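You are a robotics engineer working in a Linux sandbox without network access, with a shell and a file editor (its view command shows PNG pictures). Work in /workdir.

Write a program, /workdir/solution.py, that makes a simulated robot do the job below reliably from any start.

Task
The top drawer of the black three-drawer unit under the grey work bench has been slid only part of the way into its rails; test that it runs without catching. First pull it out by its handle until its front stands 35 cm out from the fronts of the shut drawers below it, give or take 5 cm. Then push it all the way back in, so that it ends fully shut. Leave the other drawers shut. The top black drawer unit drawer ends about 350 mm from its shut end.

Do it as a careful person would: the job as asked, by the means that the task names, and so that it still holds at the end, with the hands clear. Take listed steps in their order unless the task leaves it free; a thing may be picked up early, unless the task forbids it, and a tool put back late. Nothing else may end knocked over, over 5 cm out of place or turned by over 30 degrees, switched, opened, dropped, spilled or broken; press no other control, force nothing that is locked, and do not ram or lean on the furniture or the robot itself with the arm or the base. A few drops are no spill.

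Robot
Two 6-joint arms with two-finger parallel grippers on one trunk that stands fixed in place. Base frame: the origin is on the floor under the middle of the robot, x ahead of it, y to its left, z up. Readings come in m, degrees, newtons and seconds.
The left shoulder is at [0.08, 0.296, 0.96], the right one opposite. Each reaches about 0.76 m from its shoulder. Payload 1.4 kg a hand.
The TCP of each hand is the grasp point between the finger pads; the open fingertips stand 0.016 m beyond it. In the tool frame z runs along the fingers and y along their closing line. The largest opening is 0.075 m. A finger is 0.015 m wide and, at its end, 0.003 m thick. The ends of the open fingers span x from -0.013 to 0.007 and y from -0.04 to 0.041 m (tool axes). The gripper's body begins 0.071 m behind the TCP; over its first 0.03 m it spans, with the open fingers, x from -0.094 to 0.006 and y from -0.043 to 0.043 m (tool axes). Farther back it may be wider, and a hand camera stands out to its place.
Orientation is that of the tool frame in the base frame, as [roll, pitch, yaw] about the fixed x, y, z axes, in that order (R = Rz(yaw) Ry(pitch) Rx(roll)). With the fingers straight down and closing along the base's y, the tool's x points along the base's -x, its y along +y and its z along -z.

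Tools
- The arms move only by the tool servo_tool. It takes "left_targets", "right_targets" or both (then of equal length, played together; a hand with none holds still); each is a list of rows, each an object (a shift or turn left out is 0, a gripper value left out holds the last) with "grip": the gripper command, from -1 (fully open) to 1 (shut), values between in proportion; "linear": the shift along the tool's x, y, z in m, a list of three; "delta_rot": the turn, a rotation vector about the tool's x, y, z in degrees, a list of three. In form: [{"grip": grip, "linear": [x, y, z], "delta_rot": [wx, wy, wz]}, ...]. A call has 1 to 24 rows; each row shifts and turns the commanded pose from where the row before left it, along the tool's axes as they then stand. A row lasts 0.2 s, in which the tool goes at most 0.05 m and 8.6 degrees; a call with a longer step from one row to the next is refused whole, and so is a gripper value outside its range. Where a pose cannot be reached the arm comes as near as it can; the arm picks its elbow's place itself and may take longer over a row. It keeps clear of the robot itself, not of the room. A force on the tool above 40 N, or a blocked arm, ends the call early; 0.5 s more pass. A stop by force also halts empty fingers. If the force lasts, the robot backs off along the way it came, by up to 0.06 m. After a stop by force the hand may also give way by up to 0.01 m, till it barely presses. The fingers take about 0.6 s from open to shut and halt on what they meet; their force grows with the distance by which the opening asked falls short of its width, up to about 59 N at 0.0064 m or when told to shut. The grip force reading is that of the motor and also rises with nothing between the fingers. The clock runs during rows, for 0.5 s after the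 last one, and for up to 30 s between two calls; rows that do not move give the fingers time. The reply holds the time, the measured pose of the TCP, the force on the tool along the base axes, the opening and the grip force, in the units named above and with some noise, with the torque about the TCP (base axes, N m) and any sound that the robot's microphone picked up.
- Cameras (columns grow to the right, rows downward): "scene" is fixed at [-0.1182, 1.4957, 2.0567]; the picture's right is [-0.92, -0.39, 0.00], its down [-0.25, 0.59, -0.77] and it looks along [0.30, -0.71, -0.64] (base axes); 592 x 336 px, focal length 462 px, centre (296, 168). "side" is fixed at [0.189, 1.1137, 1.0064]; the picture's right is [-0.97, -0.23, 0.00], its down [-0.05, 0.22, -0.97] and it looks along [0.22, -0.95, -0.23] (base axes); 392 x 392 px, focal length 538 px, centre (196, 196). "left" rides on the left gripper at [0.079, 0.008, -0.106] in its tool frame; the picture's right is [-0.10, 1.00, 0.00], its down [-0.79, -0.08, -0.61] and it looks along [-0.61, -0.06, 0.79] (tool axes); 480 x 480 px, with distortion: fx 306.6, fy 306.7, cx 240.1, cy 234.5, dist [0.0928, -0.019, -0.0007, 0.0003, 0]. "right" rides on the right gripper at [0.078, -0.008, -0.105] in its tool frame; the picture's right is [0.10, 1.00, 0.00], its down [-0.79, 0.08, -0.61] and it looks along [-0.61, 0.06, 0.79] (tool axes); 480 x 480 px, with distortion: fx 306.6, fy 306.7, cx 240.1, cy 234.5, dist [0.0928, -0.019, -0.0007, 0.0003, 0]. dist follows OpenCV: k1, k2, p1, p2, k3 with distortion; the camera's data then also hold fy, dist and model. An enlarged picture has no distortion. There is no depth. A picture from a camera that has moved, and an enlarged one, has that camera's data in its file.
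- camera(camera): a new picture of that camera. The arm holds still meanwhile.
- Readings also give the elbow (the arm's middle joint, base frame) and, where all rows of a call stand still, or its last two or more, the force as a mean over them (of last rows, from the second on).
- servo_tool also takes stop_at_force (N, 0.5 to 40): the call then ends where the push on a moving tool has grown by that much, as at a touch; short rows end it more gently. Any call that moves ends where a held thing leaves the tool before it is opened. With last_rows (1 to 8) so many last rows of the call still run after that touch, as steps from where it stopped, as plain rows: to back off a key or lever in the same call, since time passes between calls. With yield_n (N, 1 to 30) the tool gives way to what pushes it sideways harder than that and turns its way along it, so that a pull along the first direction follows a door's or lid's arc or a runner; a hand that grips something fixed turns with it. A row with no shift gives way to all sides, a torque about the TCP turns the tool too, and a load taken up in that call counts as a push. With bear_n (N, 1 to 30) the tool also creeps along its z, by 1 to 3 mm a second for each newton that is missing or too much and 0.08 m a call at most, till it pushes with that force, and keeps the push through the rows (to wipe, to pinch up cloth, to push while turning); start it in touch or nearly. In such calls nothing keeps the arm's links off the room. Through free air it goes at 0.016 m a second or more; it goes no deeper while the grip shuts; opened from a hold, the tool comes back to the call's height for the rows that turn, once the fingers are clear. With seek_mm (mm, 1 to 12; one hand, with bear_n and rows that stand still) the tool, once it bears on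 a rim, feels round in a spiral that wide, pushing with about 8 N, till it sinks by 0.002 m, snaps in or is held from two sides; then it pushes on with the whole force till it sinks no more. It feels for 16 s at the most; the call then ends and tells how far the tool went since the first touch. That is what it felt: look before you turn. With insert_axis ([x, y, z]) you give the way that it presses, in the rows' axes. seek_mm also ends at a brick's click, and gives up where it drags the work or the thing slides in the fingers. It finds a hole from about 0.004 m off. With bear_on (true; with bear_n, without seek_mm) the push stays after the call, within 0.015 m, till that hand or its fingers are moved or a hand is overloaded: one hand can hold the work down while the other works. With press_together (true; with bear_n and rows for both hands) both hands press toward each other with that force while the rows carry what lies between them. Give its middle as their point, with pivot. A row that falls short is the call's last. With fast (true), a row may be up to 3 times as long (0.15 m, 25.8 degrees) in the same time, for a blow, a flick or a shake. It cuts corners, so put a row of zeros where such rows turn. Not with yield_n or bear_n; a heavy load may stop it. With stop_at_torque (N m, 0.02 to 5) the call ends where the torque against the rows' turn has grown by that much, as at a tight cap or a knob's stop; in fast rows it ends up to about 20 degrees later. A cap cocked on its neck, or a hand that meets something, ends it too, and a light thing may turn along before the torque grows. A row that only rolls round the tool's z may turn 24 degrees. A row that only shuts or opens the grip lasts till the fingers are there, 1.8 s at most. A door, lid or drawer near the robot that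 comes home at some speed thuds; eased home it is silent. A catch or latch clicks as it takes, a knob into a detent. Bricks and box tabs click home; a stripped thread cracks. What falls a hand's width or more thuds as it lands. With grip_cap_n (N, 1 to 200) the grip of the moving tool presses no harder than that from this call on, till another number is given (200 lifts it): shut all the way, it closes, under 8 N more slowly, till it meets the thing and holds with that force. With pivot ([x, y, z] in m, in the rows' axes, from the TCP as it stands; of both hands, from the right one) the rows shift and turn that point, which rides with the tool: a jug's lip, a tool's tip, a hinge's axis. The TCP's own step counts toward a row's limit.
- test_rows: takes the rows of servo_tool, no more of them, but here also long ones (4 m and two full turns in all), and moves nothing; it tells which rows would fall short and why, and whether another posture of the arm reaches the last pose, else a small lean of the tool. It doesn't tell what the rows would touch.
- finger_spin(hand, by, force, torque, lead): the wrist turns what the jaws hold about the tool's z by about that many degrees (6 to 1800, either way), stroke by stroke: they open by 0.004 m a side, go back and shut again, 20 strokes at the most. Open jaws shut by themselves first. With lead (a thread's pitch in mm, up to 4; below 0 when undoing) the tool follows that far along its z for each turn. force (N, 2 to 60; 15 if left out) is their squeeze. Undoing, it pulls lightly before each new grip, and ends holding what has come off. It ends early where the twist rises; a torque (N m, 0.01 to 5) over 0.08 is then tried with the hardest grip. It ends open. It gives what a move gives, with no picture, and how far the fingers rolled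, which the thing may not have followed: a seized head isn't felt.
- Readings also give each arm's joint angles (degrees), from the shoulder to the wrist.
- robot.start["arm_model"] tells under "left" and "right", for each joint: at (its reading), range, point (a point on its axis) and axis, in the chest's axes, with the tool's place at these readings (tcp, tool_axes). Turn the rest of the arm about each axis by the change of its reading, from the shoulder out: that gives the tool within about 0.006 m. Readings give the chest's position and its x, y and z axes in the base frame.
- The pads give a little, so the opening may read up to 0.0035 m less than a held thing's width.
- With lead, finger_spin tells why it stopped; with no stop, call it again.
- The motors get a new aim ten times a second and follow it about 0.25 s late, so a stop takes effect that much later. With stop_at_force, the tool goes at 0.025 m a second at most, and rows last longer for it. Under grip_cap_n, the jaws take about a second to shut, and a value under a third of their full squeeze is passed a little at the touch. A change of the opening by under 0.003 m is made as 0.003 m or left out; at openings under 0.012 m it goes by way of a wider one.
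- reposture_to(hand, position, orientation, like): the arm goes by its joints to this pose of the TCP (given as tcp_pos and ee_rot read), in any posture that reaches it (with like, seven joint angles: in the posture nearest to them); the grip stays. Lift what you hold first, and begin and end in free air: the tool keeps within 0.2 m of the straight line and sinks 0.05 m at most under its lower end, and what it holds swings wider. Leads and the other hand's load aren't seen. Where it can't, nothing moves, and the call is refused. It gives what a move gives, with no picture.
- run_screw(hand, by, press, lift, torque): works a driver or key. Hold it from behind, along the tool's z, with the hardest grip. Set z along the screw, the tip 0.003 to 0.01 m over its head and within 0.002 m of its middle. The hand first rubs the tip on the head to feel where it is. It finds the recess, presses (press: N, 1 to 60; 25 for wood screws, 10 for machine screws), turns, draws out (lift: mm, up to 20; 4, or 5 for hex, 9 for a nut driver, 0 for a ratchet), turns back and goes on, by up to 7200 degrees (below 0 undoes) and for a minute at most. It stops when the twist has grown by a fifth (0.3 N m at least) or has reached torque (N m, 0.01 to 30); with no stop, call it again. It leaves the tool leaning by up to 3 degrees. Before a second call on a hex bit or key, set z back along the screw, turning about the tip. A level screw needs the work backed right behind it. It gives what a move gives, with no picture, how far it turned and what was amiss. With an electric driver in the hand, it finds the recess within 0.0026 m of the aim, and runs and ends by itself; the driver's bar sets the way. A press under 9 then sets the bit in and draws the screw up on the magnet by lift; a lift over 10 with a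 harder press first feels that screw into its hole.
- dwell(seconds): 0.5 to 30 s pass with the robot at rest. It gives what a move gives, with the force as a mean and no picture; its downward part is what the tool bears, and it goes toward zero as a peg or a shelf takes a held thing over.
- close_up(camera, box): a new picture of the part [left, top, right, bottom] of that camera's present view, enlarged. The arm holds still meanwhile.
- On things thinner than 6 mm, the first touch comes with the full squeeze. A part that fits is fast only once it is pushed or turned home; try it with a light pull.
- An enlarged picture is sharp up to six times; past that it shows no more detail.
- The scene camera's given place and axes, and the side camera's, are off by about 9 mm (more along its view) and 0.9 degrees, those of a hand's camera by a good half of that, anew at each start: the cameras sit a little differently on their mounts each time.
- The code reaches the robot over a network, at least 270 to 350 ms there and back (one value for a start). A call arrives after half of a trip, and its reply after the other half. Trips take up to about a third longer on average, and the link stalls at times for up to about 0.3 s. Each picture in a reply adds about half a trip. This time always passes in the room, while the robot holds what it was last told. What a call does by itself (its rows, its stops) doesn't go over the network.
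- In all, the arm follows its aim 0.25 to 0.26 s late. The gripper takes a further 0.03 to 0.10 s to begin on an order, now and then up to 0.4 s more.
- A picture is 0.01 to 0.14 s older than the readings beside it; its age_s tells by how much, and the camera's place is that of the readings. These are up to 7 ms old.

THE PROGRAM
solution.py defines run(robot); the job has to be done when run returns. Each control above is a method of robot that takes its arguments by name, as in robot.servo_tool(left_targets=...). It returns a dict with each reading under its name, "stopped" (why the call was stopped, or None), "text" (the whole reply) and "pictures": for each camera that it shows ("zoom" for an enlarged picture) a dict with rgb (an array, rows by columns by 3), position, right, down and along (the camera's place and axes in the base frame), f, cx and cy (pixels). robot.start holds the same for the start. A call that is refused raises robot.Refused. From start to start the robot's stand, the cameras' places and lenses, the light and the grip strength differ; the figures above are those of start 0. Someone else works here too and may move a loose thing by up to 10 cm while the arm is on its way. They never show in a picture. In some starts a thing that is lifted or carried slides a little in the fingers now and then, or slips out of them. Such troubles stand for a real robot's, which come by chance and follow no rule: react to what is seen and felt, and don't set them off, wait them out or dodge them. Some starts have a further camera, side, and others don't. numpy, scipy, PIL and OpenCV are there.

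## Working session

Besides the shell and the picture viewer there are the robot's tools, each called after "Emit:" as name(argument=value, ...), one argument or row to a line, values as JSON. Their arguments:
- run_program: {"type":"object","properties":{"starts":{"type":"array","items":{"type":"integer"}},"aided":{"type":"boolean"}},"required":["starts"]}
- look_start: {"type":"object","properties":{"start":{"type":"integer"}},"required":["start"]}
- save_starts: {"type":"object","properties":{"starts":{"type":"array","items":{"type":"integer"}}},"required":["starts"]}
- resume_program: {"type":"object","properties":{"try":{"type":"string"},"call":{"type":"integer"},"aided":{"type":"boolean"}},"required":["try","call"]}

Start 0 reads:
clock: 0.0
left_tcp_pos: [0.4491, 0.2084, 0.7823]
left_ee_rot: [179.7, 0.5, -180.0]
left_force: [0.5, 0.0, -0.4]
left_wrist_torque: [0.01, 0.0, -0.01]
left_grip_width: 0.0751
left_grip_force: 0.0
left_joint angles: [12.0, 47.9, 0.0, 82.7, 49.0, 90.4, 12.1]
left_elbow: [0.271, 0.2552, 1.1368]
right_tcp_pos: [0.4128, -0.1836, 0.7965]
right_ee_rot: [179.6, 0.2, -179.9]
right_force: [0.2, 0.1, -0.1]
right_wrist_torque: [0.02, 0.01, -0.02]
right_grip_width: 0.0751
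right_grip_force: 0.1
right_joint angles: [16.2, 40.8, 0.0, 92.3, 46.7, 89.6, 16.1]
right_elbow: [0.245, -0.2461, 1.1599]
chest position: [0.0, -0.0, 0.96]
chest axes: [[1.0, -0.0002, 0.0], [0.0002, 1.0, 0.0], [0.0, 0.0, 1.0]]
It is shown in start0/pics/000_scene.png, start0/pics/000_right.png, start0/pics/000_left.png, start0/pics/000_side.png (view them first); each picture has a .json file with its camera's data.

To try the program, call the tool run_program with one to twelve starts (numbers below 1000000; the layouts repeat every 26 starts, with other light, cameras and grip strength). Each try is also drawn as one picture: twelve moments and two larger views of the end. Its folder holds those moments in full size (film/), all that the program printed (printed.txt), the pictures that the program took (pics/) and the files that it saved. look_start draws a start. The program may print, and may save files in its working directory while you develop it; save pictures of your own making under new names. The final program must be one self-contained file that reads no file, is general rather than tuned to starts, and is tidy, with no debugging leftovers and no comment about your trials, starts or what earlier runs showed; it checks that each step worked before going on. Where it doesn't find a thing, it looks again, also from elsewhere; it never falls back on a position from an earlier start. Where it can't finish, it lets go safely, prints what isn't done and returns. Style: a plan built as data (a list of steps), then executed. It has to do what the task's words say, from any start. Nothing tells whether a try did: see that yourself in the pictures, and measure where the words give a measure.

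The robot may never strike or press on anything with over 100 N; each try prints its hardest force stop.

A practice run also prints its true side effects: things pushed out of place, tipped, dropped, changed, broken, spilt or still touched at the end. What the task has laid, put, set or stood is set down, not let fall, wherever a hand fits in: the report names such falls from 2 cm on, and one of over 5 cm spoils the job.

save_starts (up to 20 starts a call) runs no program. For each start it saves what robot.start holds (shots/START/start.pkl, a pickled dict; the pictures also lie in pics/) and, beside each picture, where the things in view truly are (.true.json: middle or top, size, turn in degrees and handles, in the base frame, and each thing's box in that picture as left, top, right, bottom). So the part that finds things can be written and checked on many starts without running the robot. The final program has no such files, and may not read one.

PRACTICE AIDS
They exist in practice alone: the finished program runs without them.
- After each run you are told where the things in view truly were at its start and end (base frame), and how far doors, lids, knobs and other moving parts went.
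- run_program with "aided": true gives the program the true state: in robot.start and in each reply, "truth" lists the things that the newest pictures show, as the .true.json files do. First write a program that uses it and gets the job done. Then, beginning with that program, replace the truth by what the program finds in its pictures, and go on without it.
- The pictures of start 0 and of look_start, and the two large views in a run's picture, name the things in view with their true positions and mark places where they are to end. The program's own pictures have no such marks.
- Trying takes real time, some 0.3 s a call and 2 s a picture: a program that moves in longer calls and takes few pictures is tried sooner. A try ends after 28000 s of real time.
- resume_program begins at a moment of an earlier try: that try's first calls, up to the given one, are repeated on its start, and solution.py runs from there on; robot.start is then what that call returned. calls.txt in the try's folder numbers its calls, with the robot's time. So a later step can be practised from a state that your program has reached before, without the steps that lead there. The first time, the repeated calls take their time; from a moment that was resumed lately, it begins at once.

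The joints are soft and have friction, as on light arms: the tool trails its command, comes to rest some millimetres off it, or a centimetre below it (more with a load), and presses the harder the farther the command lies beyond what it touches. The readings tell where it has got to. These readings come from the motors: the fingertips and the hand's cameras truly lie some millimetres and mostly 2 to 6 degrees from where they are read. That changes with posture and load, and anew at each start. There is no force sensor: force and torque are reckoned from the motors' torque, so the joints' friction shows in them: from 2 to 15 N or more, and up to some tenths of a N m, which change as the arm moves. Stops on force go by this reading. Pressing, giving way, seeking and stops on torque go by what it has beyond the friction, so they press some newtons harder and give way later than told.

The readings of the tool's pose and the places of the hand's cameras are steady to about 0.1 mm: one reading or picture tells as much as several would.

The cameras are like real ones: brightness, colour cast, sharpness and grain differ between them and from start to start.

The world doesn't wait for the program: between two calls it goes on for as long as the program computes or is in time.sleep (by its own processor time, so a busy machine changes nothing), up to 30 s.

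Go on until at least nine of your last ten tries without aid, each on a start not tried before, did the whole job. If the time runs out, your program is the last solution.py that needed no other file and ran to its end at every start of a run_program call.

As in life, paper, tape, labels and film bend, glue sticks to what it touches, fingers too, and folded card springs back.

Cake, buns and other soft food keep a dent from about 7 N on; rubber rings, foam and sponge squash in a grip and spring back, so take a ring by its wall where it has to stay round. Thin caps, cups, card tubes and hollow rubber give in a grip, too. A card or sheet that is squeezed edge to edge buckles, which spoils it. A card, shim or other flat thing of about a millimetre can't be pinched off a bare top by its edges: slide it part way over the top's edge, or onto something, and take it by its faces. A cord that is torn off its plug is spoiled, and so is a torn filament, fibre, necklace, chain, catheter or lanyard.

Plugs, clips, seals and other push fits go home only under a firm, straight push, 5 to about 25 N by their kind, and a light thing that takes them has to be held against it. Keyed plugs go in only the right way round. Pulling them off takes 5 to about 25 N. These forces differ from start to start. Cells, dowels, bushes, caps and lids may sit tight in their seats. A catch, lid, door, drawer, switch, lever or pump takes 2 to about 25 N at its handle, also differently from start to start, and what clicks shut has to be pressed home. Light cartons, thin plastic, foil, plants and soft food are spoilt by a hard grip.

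```bash
cd /workdir; ls -laR . | head -50; cat start0/pics/*.json
```

```text
.:
total 16
drwxr-xr-x  4 agent agent 4096 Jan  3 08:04 .
drwxr-xr-x 22 root  root  4096 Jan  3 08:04 ..
drwxr-xr-x  2 agent agent 4096 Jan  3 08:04 pics
drwxr-xr-x  3 agent agent 4096 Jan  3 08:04 start0

./pics:
total 8
drwxr-xr-x 2 agent agent 4096 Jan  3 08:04 .
drwxr-xr-x 4 agent agent 4096 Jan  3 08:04 ..

./start0:
total 12
drwxr-xr-x 3 agent agent 4096 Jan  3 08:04 .
drwxr-xr-x 4 agent agent 4096 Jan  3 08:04 ..
drwxr-xr-x 2 agent agent 4096 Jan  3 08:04 pics

./start0/pics:
total 1000
drwxr-xr-x 2 agent agent   4096 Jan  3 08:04 .
drwxr-xr-x 3 agent agent   4096 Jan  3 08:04 ..
-rw-r--r-- 1 agent agent    275 Jan  1  1970 000_left.json
-rw-r--r-- 1 agent agent 247232 Jan  1  1970 000_left.png
-rw-r--r-- 1 agent agent    271 Jan  1  1970 000_right.json
-rw-r--r-- 1 agent agent 226325 Jan  1  1970 000_right.png
-rw-r--r-- 1 agent agent    198 Jan  1  1970 000_scene.json
-rw-r--r-- 1 agent agent 302969 Jan  1  1970 000_scene.png
-rw-r--r-- 1 agent agent    198 Jan  1  1970 000_side.json
-rw-r--r-- 1 agent agent 216845 Jan  1  1970 000_side.png
{"position": [0.368, 0.2161, 0.8883], "right": [0.0968, 0.9953, 0.0054], "down": [0.782, -0.0793, 0.6183], "along": [0.6158, -0.0557, -0.7859], "f": 306.6, "cx": 240.1, "cy": 234.5, "fy": 306.7, "dist": [0.0928, -0.019, -0.0007, 0.0003, 0], "model": "radial", "age_s": 0.092}{"position": [0.3336, -0.1921, 0.9012], "right": [-0.1, 0.9949, 0.007], "down": [0.7852, 0.0746, 0.6147], "along": [0.6111, 0.067, -0.7887], "f": 306.6, "cx": 240.1, "cy": 234.5, "fy": 306.7, "dist": [0.0928, -0.019, -0.0007, 0.0003, 0], "model": "radial", "age_s": 0.09}{"position": [-0.1182, 1.4957, 2.0567], "right": [-0.9208, -0.39, 0.0], "down": [-0.2485, 0.5867, -0.7708], "along":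 [0.3006, -0.7097, -0.6371], "f": 461.6, "cx": 296.0, "cy": 168.0, "age_s": 0.094}{"position": [0.189, 1.1137, 1.0064], "right": [-0.9737, -0.2276, 0.0], "down": [-0.0516, 0.2209, -0.9739], "along": [0.2217, -0.9484, -0.2269], "f": 538.5, "cx": 196.0, "cy": 196.0, "age_s": 0.094}
```

View /workdir/start0/pics/000_scene.png

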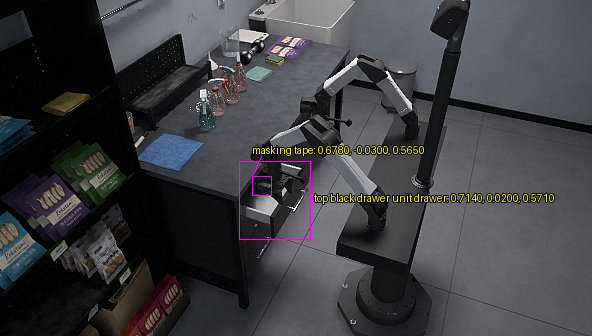

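View /workdir/start0/pics/000_right.png

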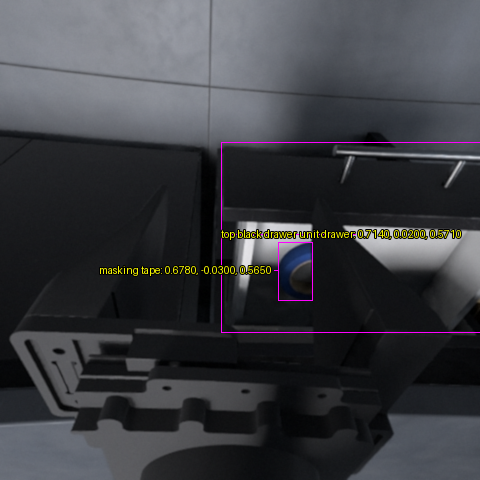

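View /workdir/start0/pics/000_left.png

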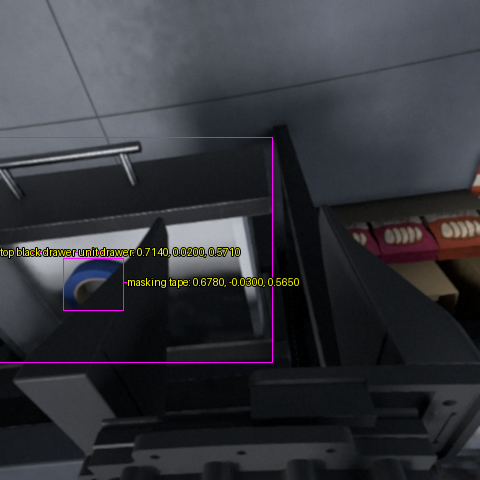

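View /workdir/start0/pics/000_side.png

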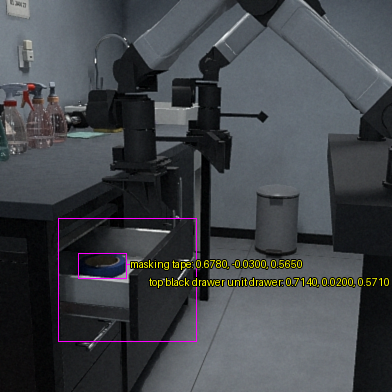

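Emit:
save_starts(
  starts=[0,1,2,3,4,5,6,7,8,9,10,11,12,13,14,15,16,17,18,19],
)

```text
shots/0: start.pkl, pics/000_scene.true.json, pics/000_right.true.json, pics/000_left.true.json, pics/000_side.true.json
shots/1: start.pkl, pics/000_scene.true.json, pics/000_right.true.json, pics/000_left.true.json, pics/000_side.true.json
shots/2: start.pkl, pics/000_scene.true.json, pics/000_right.true.json, pics/000_left.true.json, pics/000_side.true.json
shots/3: start.pkl, pics/000_scene.true.json, pics/000_right.true.json, pics/000_left.true.json, pics/000_side.true.json
shots/4: start.pkl, pics/000_scene.true.json, pics/000_right.true.json, pics/000_left.true.json, pics/000_side.true.json
shots/5: start.pkl, pics/000_scene.true.json, pics/000_right.true.json, pics/000_left.true.json, pics/000_side.true.json
shots/6: start.pkl, pics/000_scene.true.json, pics/000_right.true.json, pics/000_left.true.json, pics/000_side.true.json
shots/7: start.pkl, pics/000_scene.true.json, pics/000_right.true.json, pics/000_left.true.json, pics/000_side.true.json
shots/8: start.pkl, pics/000_scene.true.json, pics/000_right.true.json, pics/000_left.true.json, pics/000_side.true.json
shots/9: start.pkl, pics/000_scene.true.json, pics/000_right.true.json, pics/000_left.true.json, pics/000_side.true.json
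shots/10: start.pkl, pics/000_scene.true.json, pics/000_right.true.json, pics/000_left.true.json, pics/000_side.true.json
shots/11: start.pkl, pics/000_scene.true.json, pics/000_right.true.json, pics/000_left.true.json, pics/000_side.true.json
shots/12: start.pkl, pics/000_scene.true.json, pics/000_right.true.json, pics/000_left.true.json, pics/000_side.true.json
shots/13: start.pkl, pics/000_scene.true.json, pics/000_right.true.json, pics/000_left.true.json, pics/000_side.true.json
shots/14: start.pkl, pics/000_scene.true.json, pics/000_right.true.json, pics/000_left.true.json, pics/000_side.true.json
shots/15: start.pkl, pics/000_scene.true.json, pics/000_right.true.json, pics/000_left.true.json, pics/000_side.true.json
shots/16: start.pkl, pics/000_scene.true.json, pics/000_right.true.json, pics/000_left.true.json, pics/000_side.true.json
shots/17: start.pkl, pics/000_scene.true.json, pics/000_right.true.json, pics/000_left.true.json, pics/000_side.true.json
shots/18: start.pkl, pics/000_scene.true.json, pics/000_right.true.json, pics/000_left.true.json, pics/000_side.true.json
shots/19: start.pkl, pics/000_scene.true.json, pics/000_right.true.json, pics/000_left.true.json, pics/000_side.true.json
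```

```bash
cd /workdir; ls -R shots | head -40; cat shots/0/pics/*true.json; nproc; free -g; python3 -V
```

```text
shots:
0
1
10
11
12
13
14
15
16
17
18
19
2
3
4
5
6
7
8
9

shots/0:
pics
start.pkl

shots/0/pics:
000_left.json
000_left.png
000_left.true.json
000_right.json
000_right.png
000_right.true.json
000_scene.json
000_scene.png
000_scene.true.json
000_side.json
000_side.png
000_side.true.json

{"time_s": 0.0, "things": [{"name": "top black drawer unit drawer", "centre": [0.714, 0.02, 0.571], "handles": [[0.462, 0.02, 0.588]], "moves": "slides", "axis": [-1.0, 0.0, 0.0], "now": 0.2, "shut_open": [0.0, 0.485], "box": [-9, 137, 272, 362]}, {"name": "masking tape", "centre": [0.678, -0.03, 0.565], "size": [0.112, 0.112, 0.025], "yaw": -90.0, "tilt": 0, "foot_top_z": [0.553, 0.578], "box": [63, 258, 123, 310]}]}{"time_s": 0.0, "things": [{"name": "top black drawer unit drawer", "centre": [0.714, 0.02, 0.571], "handles": [[0.462, 0.02, 0.588]], "moves": "slides", "axis": [-1.0, 0.0, 0.0], "now": 0.2, "shut_open": [0.0, 0.485], "box": [221, 142, 489, 332]}, {"name": "masking tape", "centre": [0.678, -0.03, 0.565], "size": [0.112, 0.112, 0.025], "yaw": -90.0, "tilt": 0, "foot_top_z": [0.553, 0.578], "box": [278, 242, 312, 300]}]}{"time_s": 0.0, "things": [{"name": "top black drawer unit drawer", "centre": [0.714, 0.02, 0.571], "handles": [[0.462, 0.02, 0.588]], "moves": "slides", "axis": [-1.0, 0.0, 0.0], "now": 0.2, "shut_open": [0.0, 0.485], "box": [239, 161, 310, 239]}, {"name": "masking tape", "centre": [0.678, -0.03, 0.565], "size": [0.112, 0.112, 0.025], "yaw": -90.0, "tilt": 0, "foot_top_z": [0.553, 0.578], "box": [252, 176, 271, 195]}]}{"time_s": 0.0, "things": [{"name": "top black drawer unit drawer", "centre": [0.714, 0.02, 0.571], "handles": [[0.462, 0.02, 0.588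]], "moves": "slides", "axis": [-1.0, 0.0, 0.0], "now": 0.2, "shut_open": [0.0, 0.485], "box": [58, 218, 196, 341]}, {"name": "masking tape", "centre": [0.678, -0.03, 0.565], "size": [0.112, 0.112, 0.025], "yaw": -90.0, "tilt": 0, "foot_top_z": [0.553, 0.578], "box": [78, 253, 126, 278]}]}2
               total        used        free      shared  buff/cache   available
Mem:               3           0           3           0           0           3
Swap:              0           0           0
Python 3.13.15
```

Emit:
save_starts(
  starts=[20,21,22,23,24,25,26,27,28,29,30,31,32,33,34,35,36,37,38,39],
)

```text
shots/20: start.pkl, pics/000_scene.true.json, pics/000_right.true.json, pics/000_left.true.json, pics/000_side.true.json
shots/21: start.pkl, pics/000_scene.true.json, pics/000_right.true.json, pics/000_left.true.json, pics/000_side.true.json
shots/22: start.pkl, pics/000_scene.true.json, pics/000_right.true.json, pics/000_left.true.json, pics/000_side.true.json
shots/23: start.pkl, pics/000_scene.true.json, pics/000_right.true.json, pics/000_left.true.json, pics/000_side.true.json
shots/24: start.pkl, pics/000_scene.true.json, pics/000_right.true.json, pics/000_left.true.json, pics/000_side.true.json
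shots/25: start.pkl, pics/000_scene.true.json, pics/000_right.true.json, pics/000_left.true.json, pics/000_side.true.json
shots/26: start.pkl, pics/000_scene.true.json, pics/000_right.true.json, pics/000_left.true.json, pics/000_side.true.json
shots/27: start.pkl, pics/000_scene.true.json, pics/000_right.true.json, pics/000_left.true.json, pics/000_side.true.json
shots/28: start.pkl, pics/000_scene.true.json, pics/000_right.true.json, pics/000_left.true.json, pics/000_side.true.json
shots/29: start.pkl, pics/000_scene.true.json, pics/000_right.true.json, pics/000_left.true.json, pics/000_side.true.json
shots/30: start.pkl, pics/000_scene.true.json, pics/000_right.true.json, pics/000_left.true.json, pics/000_side.true.json
shots/31: start.pkl, pics/000_scene.true.json, pics/000_right.true.json, pics/000_left.true.json, pics/000_side.true.json
shots/32: start.pkl, pics/000_scene.true.json, pics/000_right.true.json, pics/000_left.true.json, pics/000_side.true.json
shots/33: start.pkl, pics/000_scene.true.json, pics/000_right.true.json, pics/000_left.true.json, pics/000_side.true.json
shots/34: start.pkl, pics/000_scene.true.json, pics/000_right.true.json, pics/000_left.true.json, pics/000_side.true.json
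shots/35: start.pkl, pics/000_scene.true.json, pics/000_right.true.json, pics/000_left.true.json, pics/000_side.true.json
shots/36: start.pkl, pics/000_scene.true.json, pics/000_right.true.json, pics/000_left.true.json, pics/000_side.true.json
shots/37: start.pkl, pics/000_scene.true.json, pics/000_right.true.json, pics/000_left.true.json, pics/000_side.true.json
shots/38: start.pkl, pics/000_scene.true.json, pics/000_right.true.json, pics/000_left.true.json, pics/000_side.true.json
shots/39: start.pkl, pics/000_scene.true.json, pics/000_right.true.json, pics/000_left.true.json, pics/000_side.true.json
```

```bash
cd /workdir; cat > tools_show.py <<'E'
import pickle,json,glob,numpy as np
for s in range(40):
    st=pickle.load(open(f'shots/{s}/start.pkl','rb'))
    t=json.load(open(f'shots/{s}/pics/000_scene.true.json'))
    print(s,list(st['pictures']),st['left_tcp_pos'],st['right_tcp_pos'],st['chest position'] if 'chest position' in st else '')
    for th in t['things']:
        print('    ',{k:v for k,v in th.items() if k not in('box','moves','tilt')})
st=pickle.load(open(f'shots/0/start.pkl','rb'))
for k,v in st.items():
    if k!='pictures': print(k,':',v)
for k,v in st['pictures'].items(): print(k,{a:(b if a!='rgb' else b.shape) for a,b in v.items()})
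E
python3 tools_show.py
```

```text
0 ['scene', 'right', 'left', 'side'] [0.4491, 0.2084, 0.7823] [0.4128, -0.1836, 0.7965] [0.0, -0.0, 0.96]
     {'name': 'top black drawer unit drawer', 'centre': [0.714, 0.02, 0.571], 'handles': [[0.462, 0.02, 0.588]], 'axis': [-1.0, 0.0, 0.0], 'now': 0.2, 'shut_open': [0.0, 0.485]}
     {'name': 'masking tape', 'centre': [0.678, -0.03, 0.565], 'size': [0.112, 0.112, 0.025], 'yaw': -90.0, 'foot_top_z': [0.553, 0.578]}
1 ['scene', 'right', 'left', 'side'] [0.3799, 0.1067, 0.8507] [0.3348, -0.2106, 0.8162] [-0.0, -0.0, 0.9601]
     {'name': 'top black drawer unit drawer', 'centre': [0.614, -0.03, 0.571], 'handles': [[0.362, -0.03, 0.588]], 'axis': [-1.0, 0.0, 0.0], 'now': 0.2, 'shut_open': [0.0, 0.485]}
     {'name': 'masking tape', 'centre': [0.578, -0.08, 0.565], 'size': [0.112, 0.112, 0.025], 'yaw': -90.0, 'foot_top_z': [0.553, 0.578]}
2 ['scene', 'right', 'left', 'side'] [0.4136, 0.1751, 0.8493] [0.3994, -0.1927, 0.7863] [-0.0, 0.0001, 0.9599]
     {'name': 'top black drawer unit drawer', 'centre': [0.614, -0.03, 0.571], 'handles': [[0.362, -0.03, 0.588]], 'axis': [-1.0, 0.0, 0.0], 'now': 0.2, 'shut_open': [0.0, 0.485]}
     {'name': 'masking tape', 'centre': [0.578, -0.08, 0.565], 'size': [0.112, 0.112, 0.025], 'yaw': -90.0, 'foot_top_z': [0.553, 0.578]}
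3 ['scene', 'right', 'left', 'side'] [0.3662, 0.1513, 0.8421] [0.4281, -0.1751, 0.7905] [-0.0, -0.0, 0.9599]
     {'name': 'top black drawer unit drawer', 'centre': [0.714, 0.02, 0.571], 'handles': [[0.462, 0.02, 0.588]], 'axis': [-1.0, 0.0, 0.0], 'now': 0.2, 'shut_open': [0.0, 0.485]}
     {'name': 'masking tape', 'centre': [0.678, -0.03, 0.565], 'size': [0.112, 0.112, 0.025], 'yaw': -90.0, 'foot_top_z': [0.553, 0.578]}
4 ['scene', 'right', 'left', 'side'] [0.3681, 0.1441, 0.8152] [0.374, -0.1181, 0.8732] [-0.0001, 0.0001, 0.96]
     {'name': 'top black drawer unit drawer', 'centre': [0.664, 0.02, 0.571], 'handles': [[0.412, 0.02, 0.588]], 'axis': [-1.0, 0.0, 0.0], 'now': 0.2, 'shut_open': [0.0, 0.485]}
     {'name': 'masking tape', 'centre': [0.628, -0.03, 0.565], 'size': [0.112, 0.112, 0.025], 'yaw': -90.0, 'foot_top_z': [0.553, 0.578]}
5 ['scene', 'right', 'left', 'side'] [0.3772, 0.1211, 0.7922] [0.378, -0.1881, 0.8483] [0.0001, -0.0, 0.96]
     {'name': 'top black drawer unit drawer', 'centre': [0.614, -0.03, 0.571], 'handles': [[0.362, -0.03, 0.588]], 'axis': [-1.0, 0.0, 0.0], 'now': 0.2, 'shut_open': [0.0, 0.485]}
     {'name': 'masking tape', 'centre': [0.578, -0.08, 0.565], 'size': [0.112, 0.112, 0.025], 'yaw': -90.0, 'foot_top_z': [0.553, 0.578]}
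6 ['scene', 'right', 'left', 'side'] [0.3487, 0.1818, 0.8428] [0.3841, -0.178, 0.8783] [0.0, -0.0, 0.96]
     {'name': 'top black drawer unit drawer', 'centre': [0.714, 0.02, 0.571], 'handles': [[0.462, 0.02, 0.588]], 'axis': [-1.0, 0.0, 0.0], 'now': 0.2, 'shut_open': [0.0, 0.485]}
7 ['scene', 'right', 'left', 'side'] [0.4302, 0.2432, 0.8447] [0.3764, -0.1058, 0.7899] [0.0, -0.0001, 0.96]
     {'name': 'top black drawer unit drawer', 'centre': [0.664, 0.02, 0.571], 'handles': [[0.412, 0.02, 0.588]], 'axis': [-1.0, 0.0, 0.0], 'now': 0.2, 'shut_open': [0.0, 0.485]}
     {'name': 'masking tape', 'centre': [0.628, -0.03, 0.565], 'size': [0.112, 0.112, 0.025], 'yaw': -90.0, 'foot_top_z': [0.553, 0.578]}
8 ['scene', 'right', 'left', 'side'] [0.3825, 0.0997, 0.856] [0.3636, -0.1569, 0.7886] [0.0, 0.0002, 0.96]
     {'name': 'top black drawer unit drawer', 'centre': [0.614, -0.03, 0.571], 'handles': [[0.362, -0.03, 0.588]], 'axis': [-1.0, 0.0, 0.0], 'now': 0.2, 'shut_open': [0.0, 0.485]}
     {'name': 'masking tape', 'centre': [0.578, -0.08, 0.565], 'size': [0.112, 0.112, 0.025], 'yaw': -90.0, 'foot_top_z': [0.553, 0.578]}
9 ['scene', 'right', 'left', 'side'] [0.3692, 0.1456, 0.7869] [0.4168, -0.2035, 0.8718] [0.0001, -0.0, 0.9601]
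     {'name': 'top black drawer unit drawer', 'centre': [0.714, 0.02, 0.571], 'handles': [[0.462, 0.02, 0.588]], 'axis': [-1.0, 0.0, 0.0], 'now': 0.2, 'shut_open': [0.0, 0.485]}
     {'name': 'masking tape', 'centre': [0.678, -0.03, 0.565], 'size': [0.112, 0.112, 0.025], 'yaw': -90.0, 'foot_top_z': [0.553, 0.578]}
10 ['scene', 'right', 'left', 'side'] [0.3685, 0.1446, 0.7781] [0.368, -0.2046, 0.8754] [-0.0, -0.0001, 0.96]
     {'name': 'top black drawer unit drawer', 'centre': [0.614, -0.03, 0.571], 'handles': [[0.362, -0.03, 0.588]], 'axis': [-1.0, 0.0, 0.0], 'now': 0.2, 'shut_open': [0.0, 0.485]}
     {'name': 'masking tape', 'centre': [0.578, -0.08, 0.565], 'size': [0.112, 0.112, 0.025], 'yaw': -90.0, 'foot_top_z': [0.553, 0.578]}
11 ['scene', 'right', 'left', 'side'] [0.3839, 0.095, 0.8599] [0.3466, -0.1862, 0.8806] [-0.0, -0.0002, 0.9599]
     {'name': 'top black drawer unit drawer', 'centre': [0.614, -0.03, 0.571], 'handles': [[0.362, -0.03, 0.588]], 'axis': [-1.0, 0.0, 0.0], 'now': 0.2, 'shut_open': [0.0, 0.485]}
     {'name': 'masking tape', 'centre': [0.578, -0.08, 0.565], 'size': [0.112, 0.112, 0.025], 'yaw': -90.0, 'foot_top_z': [0.553, 0.578]}
12 ['scene', 'right', 'left', 'side'] [0.3681, 0.246, 0.8215] [0.3788, -0.1064, 0.8407] [-0.0, 0.0001, 0.96]
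     {'name': 'top black drawer unit drawer', 'centre': [0.714, 0.07, 0.571], 'handles': [[0.462, 0.07, 0.588]], 'axis': [-1.0, 0.0, 0.0], 'now': 0.2, 'shut_open': [0.0, 0.485]}
     {'name': 'masking tape', 'centre': [0.678, 0.02, 0.565], 'size': [0.112, 0.112, 0.025], 'yaw': -90.0, 'foot_top_z': [0.553, 0.578]}
13 ['scene', 'right', 'left', 'side'] [0.4267, 0.1855, 0.8547] [0.3748, -0.2196, 0.8274] [0.0003, 0.0001, 0.96]
     {'name': 'top black drawer unit drawer', 'centre': [0.714, -0.03, 0.571], 'handles': [[0.462, -0.03, 0.588]], 'axis': [-1.0, 0.0, 0.0], 'now': 0.2, 'shut_open': [0.0, 0.485]}
     {'name': 'masking tape', 'centre': [0.678, -0.08, 0.565], 'size': [0.112, 0.112, 0.025], 'yaw': -90.0, 'foot_top_z': [0.553, 0.578]}
14 ['scene', 'right', 'left', 'side'] [0.415, 0.2443, 0.8335] [0.3584, -0.1669, 0.8092] [0.0001, 0.0002, 0.9601]
     {'name': 'top black drawer unit drawer', 'centre': [0.664, 0.02, 0.571], 'handles': [[0.412, 0.02, 0.588]], 'axis': [-1.0, 0.0, 0.0], 'now': 0.2, 'shut_open': [0.0, 0.485]}
     {'name': 'masking tape', 'centre': [0.628, -0.03, 0.565], 'size': [0.112, 0.112, 0.025], 'yaw': -90.0, 'foot_top_z': [0.553, 0.578]}
15 ['scene', 'right', 'left', 'side'] [0.3794, 0.0998, 0.8509] [0.4058, -0.1972, 0.7932] [-0.0, 0.0001, 0.96]
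     {'name': 'top black drawer unit drawer', 'centre': [0.614, -0.03, 0.571], 'handles': [[0.362, -0.03, 0.588]], 'axis': [-1.0, 0.0, 0.0], 'now': 0.2, 'shut_open': [0.0, 0.485]}
     {'name': 'masking tape', 'centre': [0.578, -0.08, 0.565], 'size': [0.112, 0.112, 0.025], 'yaw': -90.0, 'foot_top_z': [0.553, 0.578]}
16 ['scene', 'right', 'left', 'side'] [0.4077, 0.1833, 0.8669] [0.3675, -0.1465, 0.8753] [-0.0001, -0.0001, 0.9599]
     {'name': 'top black drawer unit drawer', 'centre': [0.664, 0.02, 0.571], 'handles': [[0.412, 0.02, 0.588]], 'axis': [-1.0, 0.0, 0.0], 'now': 0.2, 'shut_open': [0.0, 0.485]}
     {'name': 'masking tape', 'centre': [0.628, -0.03, 0.565], 'size': [0.112, 0.112, 0.025], 'yaw': -90.0, 'foot_top_z': [0.553, 0.578]}
17 ['scene', 'right', 'left', 'side'] [0.3729, 0.1328, 0.8278] [0.4368, -0.2578, 0.8603] [-0.0001, -0.0, 0.9601]
     {'name': 'top black drawer unit drawer', 'centre': [0.714, -0.03, 0.571], 'handles': [[0.462, -0.03, 0.588]], 'axis': [-1.0, 0.0, 0.0], 'now': 0.2, 'shut_open': [0.0, 0.485]}
     {'name': 'masking tape', 'centre': [0.678, -0.08, 0.565], 'size': [0.112, 0.112, 0.025], 'yaw': -90.0, 'foot_top_z': [0.553, 0.578]}
18 ['scene', 'right', 'left', 'side'] [0.371, 0.1356, 0.8185] [0.3999, -0.2174, 0.8178] [-0.0, -0.0002, 0.9602]
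     {'name': 'top black drawer unit drawer', 'centre': [0.714, -0.03, 0.571], 'handles': [[0.462, -0.03, 0.588]], 'axis': [-1.0, 0.0, 0.0], 'now': 0.2, 'shut_open': [0.0, 0.485]}
     {'name': 'masking tape', 'centre': [0.678, -0.08, 0.565], 'size': [0.112, 0.112, 0.025], 'yaw': -90.0, 'foot_top_z': [0.553, 0.578]}
19 ['scene', 'right', 'left', 'side'] [0.4151, 0.1545, 0.798] [0.4243, -0.2252, 0.8118] [-0.0001, 0.0, 0.9603]
     {'name': 'top black drawer unit drawer', 'centre': [0.714, -0.03, 0.571], 'handles': [[0.462, -0.03, 0.588]], 'axis': [-1.0, 0.0, 0.0], 'now': 0.2, 'shut_open': [0.0, 0.485]}
     {'name': 'masking tape', 'centre': [0.678, -0.08, 0.565], 'size': [0.112, 0.112, 0.025], 'yaw': -90.0, 'foot_top_z': [0.553, 0.578]}
20 ['scene', 'right', 'left', 'side'] [0.3635, 0.1534, 0.8031] [0.3663, -0.1484, 0.8771] [-0.0001, 0.0, 0.96]
     {'name': 'top black drawer unit drawer', 'centre': [0.664, 0.02, 0.571], 'handles': [[0.412, 0.02, 0.588]], 'axis': [-1.0, 0.0, 0.0], 'now': 0.2, 'shut_open': [0.0, 0.485]}
     {'name': 'masking tape', 'centre': [0.628, -0.03, 0.565], 'size': [0.112, 0.112, 0.025], 'yaw': -90.0, 'foot_top_z': [0.553, 0.578]}
21 ['scene', 'right', 'left', 'side'] [0.3712, 0.1304, 0.7928] [0.3646, -0.152, 0.7796] [0.0, -0.0001, 0.9598]
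     {'name': 'top black drawer unit drawer', 'centre': [0.614, -0.03, 0.571], 'handles': [[0.362, -0.03, 0.588]], 'axis': [-1.0, 0.0, 0.0], 'now': 0.2, 'shut_open': [0.0, 0.485]}
     {'name': 'masking tape', 'centre': [0.578, -0.08, 0.565], 'size': [0.112, 0.112, 0.025], 'yaw': -90.0, 'foot_top_z': [0.553, 0.578]}
22 ['scene', 'right', 'left', 'side'] [0.4247, 0.1961, 0.8095] [0.3739, -0.1276, 0.8306] [-0.0001, -0.0, 0.9601]
     {'name': 'top black drawer unit drawer', 'centre': [0.664, 0.02, 0.571], 'handles': [[0.412, 0.02, 0.588]], 'axis': [-1.0, 0.0, 0.0], 'now': 0.2, 'shut_open': [0.0, 0.485]}
     {'name': 'masking tape', 'centre': [0.628, -0.03, 0.565], 'size': [0.112, 0.112, 0.025], 'yaw': -90.0, 'foot_top_z': [0.553, 0.578]}
23 ['scene', 'right', 'left', 'side'] [0.3753, 0.125, 0.8846] [0.3628, -0.1575, 0.8747] [-0.0, 0.0002, 0.96]
     {'name': 'top black drawer unit drawer', 'centre': [0.714, -0.03, 0.571], 'handles': [[0.462, -0.03, 0.588]], 'axis': [-1.0, 0.0, 0.0], 'now': 0.2, 'shut_open': [0.0, 0.485]}
     {'name': 'masking tape', 'centre': [0.678, -0.08, 0.565], 'size': [0.112, 0.112, 0.025], 'yaw': -90.0, 'foot_top_z': [0.553, 0.578]}
24 ['scene', 'right', 'left', 'side'] [0.3807, 0.1132, 0.7898] [0.412, -0.1797, 0.852] [-0.0, -0.0001, 0.96]
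     {'name': 'top black drawer unit drawer', 'centre': [0.614, -0.03, 0.571], 'handles': [[0.362, -0.03, 0.588]], 'axis': [-1.0, 0.0, 0.0], 'now': 0.2, 'shut_open': [0.0, 0.485]}
     {'name': 'masking tape', 'centre': [0.578, -0.08, 0.565], 'size': [0.112, 0.112, 0.025], 'yaw': -90.0, 'foot_top_z': [0.553, 0.578]}
25 ['scene', 'right', 'left', 'side'] [0.3989, 0.1389, 0.877] [0.4156, -0.1883, 0.8449] [0.0, 0.0, 0.9601]
     {'name': 'top black drawer unit drawer', 'centre': [0.714, -0.03, 0.571], 'handles': [[0.462, -0.03, 0.588]], 'axis': [-1.0, 0.0, 0.0], 'now': 0.2, 'shut_open': [0.0, 0.485]}
     {'name': 'masking tape', 'centre': [0.678, -0.08, 0.565], 'size': [0.112, 0.112, 0.025], 'yaw': -90.0, 'foot_top_z': [0.553, 0.578]}
26 ['scene', 'right', 'left', 'side'] [0.3662, 0.1509, 0.849] [0.3683, -0.1441, 0.839] [0.0002, -0.0002, 0.9599]
     {'name': 'top black drawer unit drawer', 'centre': [0.714, 0.02, 0.571], 'handles': [[0.462, 0.02, 0.588]], 'axis': [-1.0, 0.0, 0.0], 'now': 0.2, 'shut_open': [0.0, 0.485]}
     {'name': 'masking tape', 'centre': [0.678, -0.03, 0.565], 'size': [0.112, 0.112, 0.025], 'yaw': -90.0, 'foot_top_z': [0.553, 0.578]}
27 ['scene', 'right', 'left', 'side'] [0.3942, 0.1784, 0.8062] [0.4126, -0.1875, 0.7791] [0.0001, 0.0, 0.9599]
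     {'name': 'top black drawer unit drawer', 'centre': [0.614, -0.03, 0.571], 'handles': [[0.362, -0.03, 0.588]], 'axis': [-1.0, 0.0, 0.0], 'now': 0.2, 'shut_open': [0.0, 0.485]}
     {'name': 'masking tape', 'centre': [0.578, -0.08, 0.565], 'size': [0.112, 0.112, 0.025], 'yaw': -90.0, 'foot_top_z': [0.553, 0.578]}
28 ['scene', 'right', 'left', 'side'] [0.3742, 0.1264, 0.8542] [0.3523, -0.1773, 0.8555] [-0.0, -0.0001, 0.9599]
     {'name': 'top black drawer unit drawer', 'centre': [0.614, -0.03, 0.571], 'handles': [[0.362, -0.03, 0.588]], 'axis': [-1.0, 0.0, 0.0], 'now': 0.2, 'shut_open': [0.0, 0.485]}
     {'name': 'masking tape', 'centre': [0.578, -0.08, 0.565], 'size': [0.112, 0.112, 0.025], 'yaw': -90.0, 'foot_top_z': [0.553, 0.578]}
29 ['scene', 'right', 'left', 'side'] [0.4359, 0.2217, 0.7888] [0.3736, -0.1227, 0.8347] [0.0001, -0.0001, 0.9599]
     {'name': 'top black drawer unit drawer', 'centre': [0.714, 0.02, 0.571], 'handles': [[0.462, 0.02, 0.588]], 'axis': [-1.0, 0.0, 0.0], 'now': 0.2, 'shut_open': [0.0, 0.485]}
     {'name': 'masking tape', 'centre': [0.678, -0.03, 0.565], 'size': [0.112, 0.112, 0.025], 'yaw': -90.0, 'foot_top_z': [0.553, 0.578]}
30 ['scene', 'right', 'left', 'side'] [0.3689, 0.1413, 0.8399] [0.3755, -0.1125, 0.8731] [0.0002, 0.0001, 0.9601]
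     {'name': 'top black drawer unit drawer', 'centre': [0.664, 0.02, 0.571], 'handles': [[0.412, 0.02, 0.588]], 'axis': [-1.0, 0.0, 0.0], 'now': 0.2, 'shut_open': [0.0, 0.485]}
     {'name': 'masking tape', 'centre': [0.628, -0.03, 0.565], 'size': [0.112, 0.112, 0.025], 'yaw': -90.0, 'foot_top_z': [0.553, 0.578]}
31 ['scene', 'right', 'left', 'side'] [0.3681, 0.1458, 0.8272] [0.3676, -0.2038, 0.8844] [-0.0002, -0.0001, 0.9603]
     {'name': 'top black drawer unit drawer', 'centre': [0.614, -0.03, 0.571], 'handles': [[0.362, -0.03, 0.588]], 'axis': [-1.0, 0.0, 0.0], 'now': 0.2, 'shut_open': [0.0, 0.485]}
     {'name': 'masking tape', 'centre': [0.578, -0.08, 0.565], 'size': [0.112, 0.112, 0.025], 'yaw': -90.0, 'foot_top_z': [0.553, 0.578]}
32 ['scene', 'right', 'left', 'side'] [0.3995, 0.2226, 0.8379] [0.4412, -0.1909, 0.7783] [-0.0, -0.0002, 0.96]
     {'name': 'top black drawer unit drawer', 'centre': [0.714, 0.02, 0.571], 'handles': [[0.462, 0.02, 0.588]], 'axis': [-1.0, 0.0, 0.0], 'now': 0.2, 'shut_open': [0.0, 0.485]}
     {'name': 'masking tape', 'centre': [0.678, -0.03, 0.565], 'size': [0.112, 0.112, 0.025], 'yaw': -90.0, 'foot_top_z': [0.553, 0.578]}
33 ['scene', 'right', 'left', 'side'] [0.4425, 0.2484, 0.8454] [0.3765, -0.1053, 0.8781] [0.0001, -0.0001, 0.9601]
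     {'name': 'top black drawer unit drawer', 'centre': [0.664, 0.02, 0.571], 'handles': [[0.412, 0.02, 0.588]], 'axis': [-1.0, 0.0, 0.0], 'now': 0.2, 'shut_open': [0.0, 0.485]}
     {'name': 'masking tape', 'centre': [0.628, -0.03, 0.565], 'size': [0.112, 0.112, 0.025], 'yaw': -90.0, 'foot_top_z': [0.553, 0.578]}
34 ['scene', 'right', 'left', 'side'] [0.406, 0.1283, 0.8287] [0.4544, -0.2402, 0.7777] [0.0001, 0.0002, 0.9601]
     {'name': 'top black drawer unit drawer', 'centre': [0.614, -0.03, 0.571], 'handles': [[0.362, -0.03, 0.588]], 'axis': [-1.0, 0.0, 0.0], 'now': 0.2, 'shut_open': [0.0, 0.485]}
     {'name': 'masking tape', 'centre': [0.578, -0.08, 0.565], 'size': [0.112, 0.112, 0.025], 'yaw': -90.0, 'foot_top_z': [0.553, 0.578]}
     {'name': 'green spray bottle', 'centre': [0.88, -0.12, 0.871], 'size': [0.083, 0.083, 0.142], 'yaw': -60.0, 'foot_top_z': [0.8, 0.942]}
35 ['scene', 'right', 'left', 'side'] [0.4128, 0.1869, 0.8792] [0.3711, -0.1301, 0.7883] [-0.0001, 0.0, 0.9602]
     {'name': 'top black drawer unit drawer', 'centre': [0.714, 0.02, 0.571], 'handles': [[0.462, 0.02, 0.588]], 'axis': [-1.0, 0.0, 0.0], 'now': 0.2, 'shut_open': [0.0, 0.485]}
     {'name': 'masking tape', 'centre': [0.678, -0.03, 0.565], 'size': [0.112, 0.112, 0.025], 'yaw': -90.0, 'foot_top_z': [0.553, 0.578]}
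36 ['scene', 'right', 'left', 'side'] [0.3768, 0.1197, 0.8238] [0.3915, -0.21, 0.8034] [-0.0001, -0.0001, 0.96]
     {'name': 'top black drawer unit drawer', 'centre': [0.614, -0.03, 0.571], 'handles': [[0.362, -0.03, 0.588]], 'axis': [-1.0, 0.0, 0.0], 'now': 0.2, 'shut_open': [0.0, 0.485]}
     {'name': 'masking tape', 'centre': [0.578, -0.08, 0.565], 'size': [0.112, 0.112, 0.025], 'yaw': -90.0, 'foot_top_z': [0.553, 0.578]}
37 ['scene', 'right', 'left', 'side'] [0.3609, 0.1622, 0.8552] [0.4206, -0.1988, 0.8387] [-0.0002, -0.0, 0.96]
     {'name': 'top black drawer unit drawer', 'centre': [0.614, -0.03, 0.571], 'handles': [[0.362, -0.03, 0.588]], 'axis': [-1.0, 0.0, 0.0], 'now': 0.2, 'shut_open': [0.0, 0.485]}
     {'name': 'masking tape', 'centre': [0.578, -0.08, 0.565], 'size': [0.112, 0.112, 0.025], 'yaw': -90.0, 'foot_top_z': [0.553, 0.578]}
38 ['scene', 'right', 'left', 'side'] [0.4342, 0.3056, 0.8097] [0.3998, -0.1288, 0.7758] [0.0001, -0.0002, 0.9601]
     {'name': 'top black drawer unit drawer', 'centre': [0.714, 0.07, 0.571], 'handles': [[0.462, 0.07, 0.588]], 'axis': [-1.0, 0.0, 0.0], 'now': 0.2, 'shut_open': [0.0, 0.485]}
     {'name': 'masking tape', 'centre': [0.678, 0.02, 0.565], 'size': [0.112, 0.112, 0.025], 'yaw': -90.0, 'foot_top_z': [0.553, 0.578]}
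39 ['scene', 'right', 'left', 'side'] [0.4066, 0.1376, 0.82] [0.3961, -0.2126, 0.777] [-0.0002, -0.0001, 0.9598]
     {'name': 'top black drawer unit drawer', 'centre': [0.714, -0.03, 0.571], 'handles': [[0.462, -0.03, 0.588]], 'axis': [-1.0, 0.0, 0.0], 'now': 0.2, 'shut_open': [0.0, 0.485]}
     {'name': 'masking tape', 'centre': [0.678, -0.08, 0.565], 'size': [0.112, 0.112, 0.025], 'yaw': -90.0, 'foot_top_z': [0.553, 0.578]}
stopped : None
text : clock: 0.0
left_tcp_pos: [0.4491, 0.2084, 0.7823]
left_ee_rot: [179.7, 0.5, -180.0]
left_force: [0.5, 0.0, -0.4]
left_wrist_torque: [0.01, 0.0, -0.01]
left_grip_width: 0.0751
left_grip_force: 0.0
left_joint angles: [12.0, 47.9, 0.0, 82.7, 49.0, 90.4, 12.1]
left_elbow: [0.271, 0.2552, 1.1368]
right_tcp_pos: [0.4128, -0.1836, 0.7965]
right_ee_rot: [179.6, 0.2, -179.9]
right_force: [0.2, 0.1, -0.1]
right_wrist_torque: [0.02, 0.01, -0.02]
right_grip_width: 0.0751
right_grip_force: 0.1
right_joint angles: [16.2, 40.8, 0.0, 92.3, 46.7, 89.6, 16.1]
right_elbow: [0.245, -0.2461, 1.1599]
chest position: [0.0, -0.0, 0.96]
chest axes: [[1.0, -0.0002, 0.0], [0.0002, 1.0, 0.0], [0.0, 0.0, 1.0]]
clock : 0.0
left_tcp_pos : [0.4491, 0.2084, 0.7823]
left_ee_rot : [179.7, 0.5, -180.0]
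left_force : [0.5, 0.0, -0.4]
left_wrist_torque : [0.01, 0.0, -0.01]
left_grip_width : 0.0751
left_grip_force : 0.0
left_joint angles : [12.0, 47.9, 0.0, 82.7, 49.0, 90.4, 12.1]
left_elbow : [0.271, 0.2552, 1.1368]
right_tcp_pos : [0.4128, -0.1836, 0.7965]
right_ee_rot : [179.6, 0.2, -179.9]
right_force : [0.2, 0.1, -0.1]
right_wrist_torque : [0.02, 0.01, -0.02]
right_grip_width : 0.0751
right_grip_force : 0.1
right_joint angles : [16.2, 40.8, 0.0, 92.3, 46.7, 89.6, 16.1]
right_elbow : [0.245, -0.2461, 1.1599]
chest position : [0.0, -0.0, 0.96]
chest axes : [[1.0, -0.0002, 0.0], [0.0002, 1.0, 0.0], [0.0, 0.0, 1.0]]
arm_model : {'left': {'at': [12.05, 47.9, 0.0, 82.74, 48.96, 90.38, 12.06], 'range': [[-148.0, 173.0], [-88.0, 118.0], [0.0, 0.0], [2.0, 175.0], [-88.0, 88.0], [2.0, 178.0], [-118.0, 118.0]], 'point': [[0.06, 0.3, -0.0409], [0.0796, 0.2958, 0.0], [0.0796, 0.2958, 0.0], [0.2711, 0.2549, 0.177], [0.4912, 0.208, 0.0629], [0.5303, 0.1996, -0.0108], [0.492, 0.2081, -0.0464]], 'axis': [[0.0, 0.0, -1.0], [0.2087, 0.978, 0.0], [0.0, 0.0, 0.0], [0.2087, 0.978, 0.0], [0.2087, 0.978, 0.0], [0.978, -0.2087, 0.007], [-0.0082, -0.005, 1.0]], 'slides': [False, False, False, False, False, False, False], 'tcp': [0.449, 0.2087, -0.1777], 'tool_axes': [[-1.0, -0.0003, -0.0082], [-0.0004, 1.0, 0.005], [0.0082, 0.005, -1.0]]}, 'right': {'at': [16.21, 40.77, 0.0, 92.27, 46.68, 89.63, 16.08], 'range': [[-148.0, 173.0], [-88.0, 118.0], [0.0, 0.0], [2.0, 175.0], [-88.0, 88.0], [2.0, 178.0], [-118.0, 118.0]], 'point': [[0.06, -0.3, -0.0409], [0.0792, -0.2944, 0.0], [0.0792, -0.2944, 0.0], [0.2447, -0.2463, 0.1999], [0.456, -0.1849, 0.0766], [0.4943, -0.1738, 0.0028], [0.4565, -0.1845, -0.0327]], 'axis': [[0.0, 0.0, 1.0], [-0.2791, 0.9603, 0.0], [0.0, 0.0, 0.0], [-0.2791, 0.9603, 0.0],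 [-0.2791, 0.9603, 0.0], [-0.9602, -0.2791, -0.0049], [0.0029, 0.0075, -1.0]], 'slides': [False, False, False, False, False, False, False], 'tcp': [0.4128, -0.1836, -0.1638], 'tool_axes': [[-1.0, -0.0022, -0.0029], [-0.0022, 1.0, 0.0075], [0.0029, 0.0075, -1.0]]}}
scene {'position': array([-0.1182,  1.4957,  2.0567]), 'right': array([-0.9208, -0.39  ,  0.    ]), 'down': array([-0.2485,  0.5867, -0.7708]), 'along': array([ 0.3006, -0.7097, -0.6371]), 'f': 461.6, 'cx': 296.0, 'cy': 168.0, 'age_s': 0.094, 'rgb': (336, 592, 3)}
right {'position': array([ 0.3336, -0.1921,  0.9012]), 'right': array([-0.1   ,  0.9949,  0.007 ]), 'down': array([0.7852, 0.0746, 0.6147]), 'along': array([ 0.6111,  0.067 , -0.7887]), 'f': 306.6, 'cx': 240.1, 'cy': 234.5, 'fy': 306.7, 'dist': array([ 0.0928, -0.019 , -0.0007,  0.0003,  0.    ]), 'model': 'radial', 'age_s': 0.09, 'rgb': (480, 480, 3)}
left {'position': array([0.368 , 0.2161, 0.8883]), 'right': array([0.0968, 0.9953, 0.0054]), 'down': array([ 0.782 , -0.0793,  0.6183]), 'along': array([ 0.6158, -0.0557, -0.7859]), 'f': 306.6, 'cx': 240.1, 'cy': 234.5, 'fy': 306.7, 'dist': array([ 0.0928, -0.019 , -0.0007,  0.0003,  0.    ]), 'model': 'radial', 'age_s': 0.092, 'rgb': (480, 480, 3)}
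side {'position': array([0.189 , 1.1137, 1.0064]), 'right': array([-0.9737, -0.2276,  0.    ]), 'down': array([-0.0516,  0.2209, -0.9739]), 'along': array([ 0.2217, -0.9484, -0.2269]), 'f': 538.5, 'cx': 196.0, 'cy': 196.0, 'age_s': 0.094, 'rgb': (392, 392, 3)}
```

```bash
cd /workdir; cat > mont.py <<'E'
import pickle,sys,numpy as np,cv2
cam=sys.argv[1]; ss=list(map(int,sys.argv[3].split(','))); nc=int(sys.argv[2])
ims=[]
for s in ss:
    st=pickle.load(open(f'shots/{s}/start.pkl','rb'))
    p=st['pictures'][cam]
    im=p['rgb'][:,:,::-1].copy()
    print(s,im.shape,p['position'],p['along'],p['f'])
    cv2.putText(im,str(s),(5,20),0,0.7,(0,255,255),2)
    ims.append(im)
H=max(i.shape[0] for i in ims);W=max(i.shape[1] for i in ims)
nr=(len(ims)+nc-1)//nc
M=np.zeros((H*nr,W*nc,3),np.uint8)
for k,i in enumerate(ims): M[k//nc*H:k//nc*H+i.shape[0],k%nc*W:k%nc*W+i.shape[1]]=i
cv2.imwrite(f'/tmp/m_{cam}.png',M)
E
python3 mont.py scene 3 1,2,3,4,5,6,7,8,12; python3 mont.py side 4 1,2,3,4,5,6,7,8;python3 mont.py left 4 1,2,3,4,5,6,7,8,9,10,11,12;python3 mont.py right 4 1,2,3,4,5,6,7,8,9,10,11,12
```

```text
1 (336, 592, 3) [0.278  0.6039 1.1888] [ 0.0723 -0.8249 -0.5606] 461.6
2 (336, 592, 3) [ 0.2538 -0.9935  1.3268] [ 0.0821  0.8649 -0.4952] 461.6
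3 (336, 592, 3) [ 0.1569 -0.6674  1.1284] [ 0.3208  0.8283 -0.4593] 461.6
4 (336, 592, 3) [0.165  0.6284 1.2194] [ 0.2633 -0.776  -0.5732] 461.6
5 (336, 592, 3) [0.1826 0.5834 1.2288] [ 0.2506 -0.768  -0.5894] 461.6
6 (336, 592, 3) [0.0393 0.5914 1.1464] [ 0.5109 -0.7024 -0.4957] 461.6
7 (336, 592, 3) [ 0.2321 -0.6143  1.1388] [ 0.1934  0.8474 -0.4945] 461.6
8 (336, 592, 3) [0.1299 0.5379 1.2717] [ 0.3205 -0.6797 -0.6598] 461.6
12 (336, 592, 3) [ 0.2863 -0.586   1.1762] [ 0.1794  0.8256 -0.535 ] 461.6
1 (392, 392, 3) [-0.0604 -1.0856  1.1097] [ 0.376   0.873  -0.3106] 538.5
2 (392, 392, 3) [0.2921 0.7364 1.0295] [ 0.1268 -0.931  -0.3422] 538.5
3 (392, 392, 3) [0.1461 0.6901 1.0413] [ 0.3501 -0.8561 -0.3802] 538.5
4 (392, 392, 3) [ 0.3176 -0.7757  0.8474] [ 0.1003  0.9842 -0.1458] 516.1
5 (392, 392, 3) [ 0.1629 -0.7889  0.9751] [ 0.2763  0.9183 -0.2835] 538.5
6 (392, 392, 3) [ 0.1344 -0.7328  0.9326] [ 0.3539  0.9047 -0.2374] 538.5
7 (392, 392, 3) [0.1041 0.8295 0.8699] [ 0.3809 -0.9126 -0.1483] 538.5
8 (392, 392, 3) [ 0.1013 -0.8005  0.8605] [ 0.3538  0.9239 -0.1458] 538.5
1 (480, 480, 3) [0.2991 0.1144 0.9569] [ 0.614  -0.0591 -0.7872] 306.6
2 (480, 480, 3) [0.3329 0.1833 0.9556] [ 0.6138 -0.0604 -0.7871] 306.6
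3 (480, 480, 3) [0.2852 0.1591 0.948 ] [ 0.6171 -0.0578 -0.7848] 306.6
4 (480, 480, 3) [0.2871 0.1523 0.9216] [ 0.6159 -0.0592 -0.7856] 306.6
5 (480, 480, 3) [0.2962 0.1292 0.8981] [ 0.6179 -0.0588 -0.7841] 306.6
6 (480, 480, 3) [0.2696 0.1888 0.9503] [ 0.6024 -0.0543 -0.7964] 306.6
7 (480, 480, 3) [0.3494 0.2509 0.9505] [ 0.6152 -0.0544 -0.7864] 306.6
8 (480, 480, 3) [0.3017 0.1074 0.9622] [ 0.6152 -0.0574 -0.7863] 306.6
9 (480, 480, 3) [0.288  0.1532 0.8926] [ 0.6166 -0.0582 -0.7851] 306.6
10 (480, 480, 3) [0.2874 0.1532 0.8838] [ 0.6164 -0.0614 -0.785 ] 306.6
11 (480, 480, 3) [0.303  0.1033 0.9657] [ 0.6176 -0.0615 -0.7842] 306.6
12 (480, 480, 3) [0.2869 0.2536 0.9276] [ 0.6162 -0.0568 -0.7855] 306.6
1 (480, 480, 3) [ 0.2542 -0.2191  0.9221] [ 0.6148  0.066  -0.786 ] 306.6
2 (480, 480, 3) [ 0.319  -0.2011  0.8928] [ 0.612   0.0655 -0.7882] 306.6
3 (480, 480, 3) [ 0.3487 -0.1834  0.8975] [ 0.6072  0.0649 -0.7918] 306.6
4 (480, 480, 3) [ 0.2953 -0.126   0.9808] [ 0.6008  0.0611 -0.797 ] 306.6
5 (480, 480, 3) [ 0.2974 -0.1969  0.9541] [ 0.6162  0.0672 -0.7848] 306.6
6 (480, 480, 3) [ 0.3044 -0.1865  0.9848] [ 0.6083  0.0641 -0.7911] 306.6
7 (480, 480, 3) [ 0.298  -0.1142  0.8979] [ 0.5975  0.0631 -0.7994] 306.6
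8 (480, 480, 3) [ 0.283  -0.1661  0.8946] [ 0.6161  0.0688 -0.7847] 306.6
9 (480, 480, 3) [ 0.3373 -0.2121  0.9787] [ 0.6073  0.0665 -0.7918] 306.6
10 (480, 480, 3) [ 0.2886 -0.2133  0.982 ] [ 0.6079  0.066  -0.7912] 306.6
11 (480, 480, 3) [ 0.2677 -0.1939  0.9881] [ 0.6045  0.0604 -0.7943] 306.6
12 (480, 480, 3) [ 0.2973 -0.1154  0.9461] [ 0.6069  0.068  -0.7918] 306.6
```

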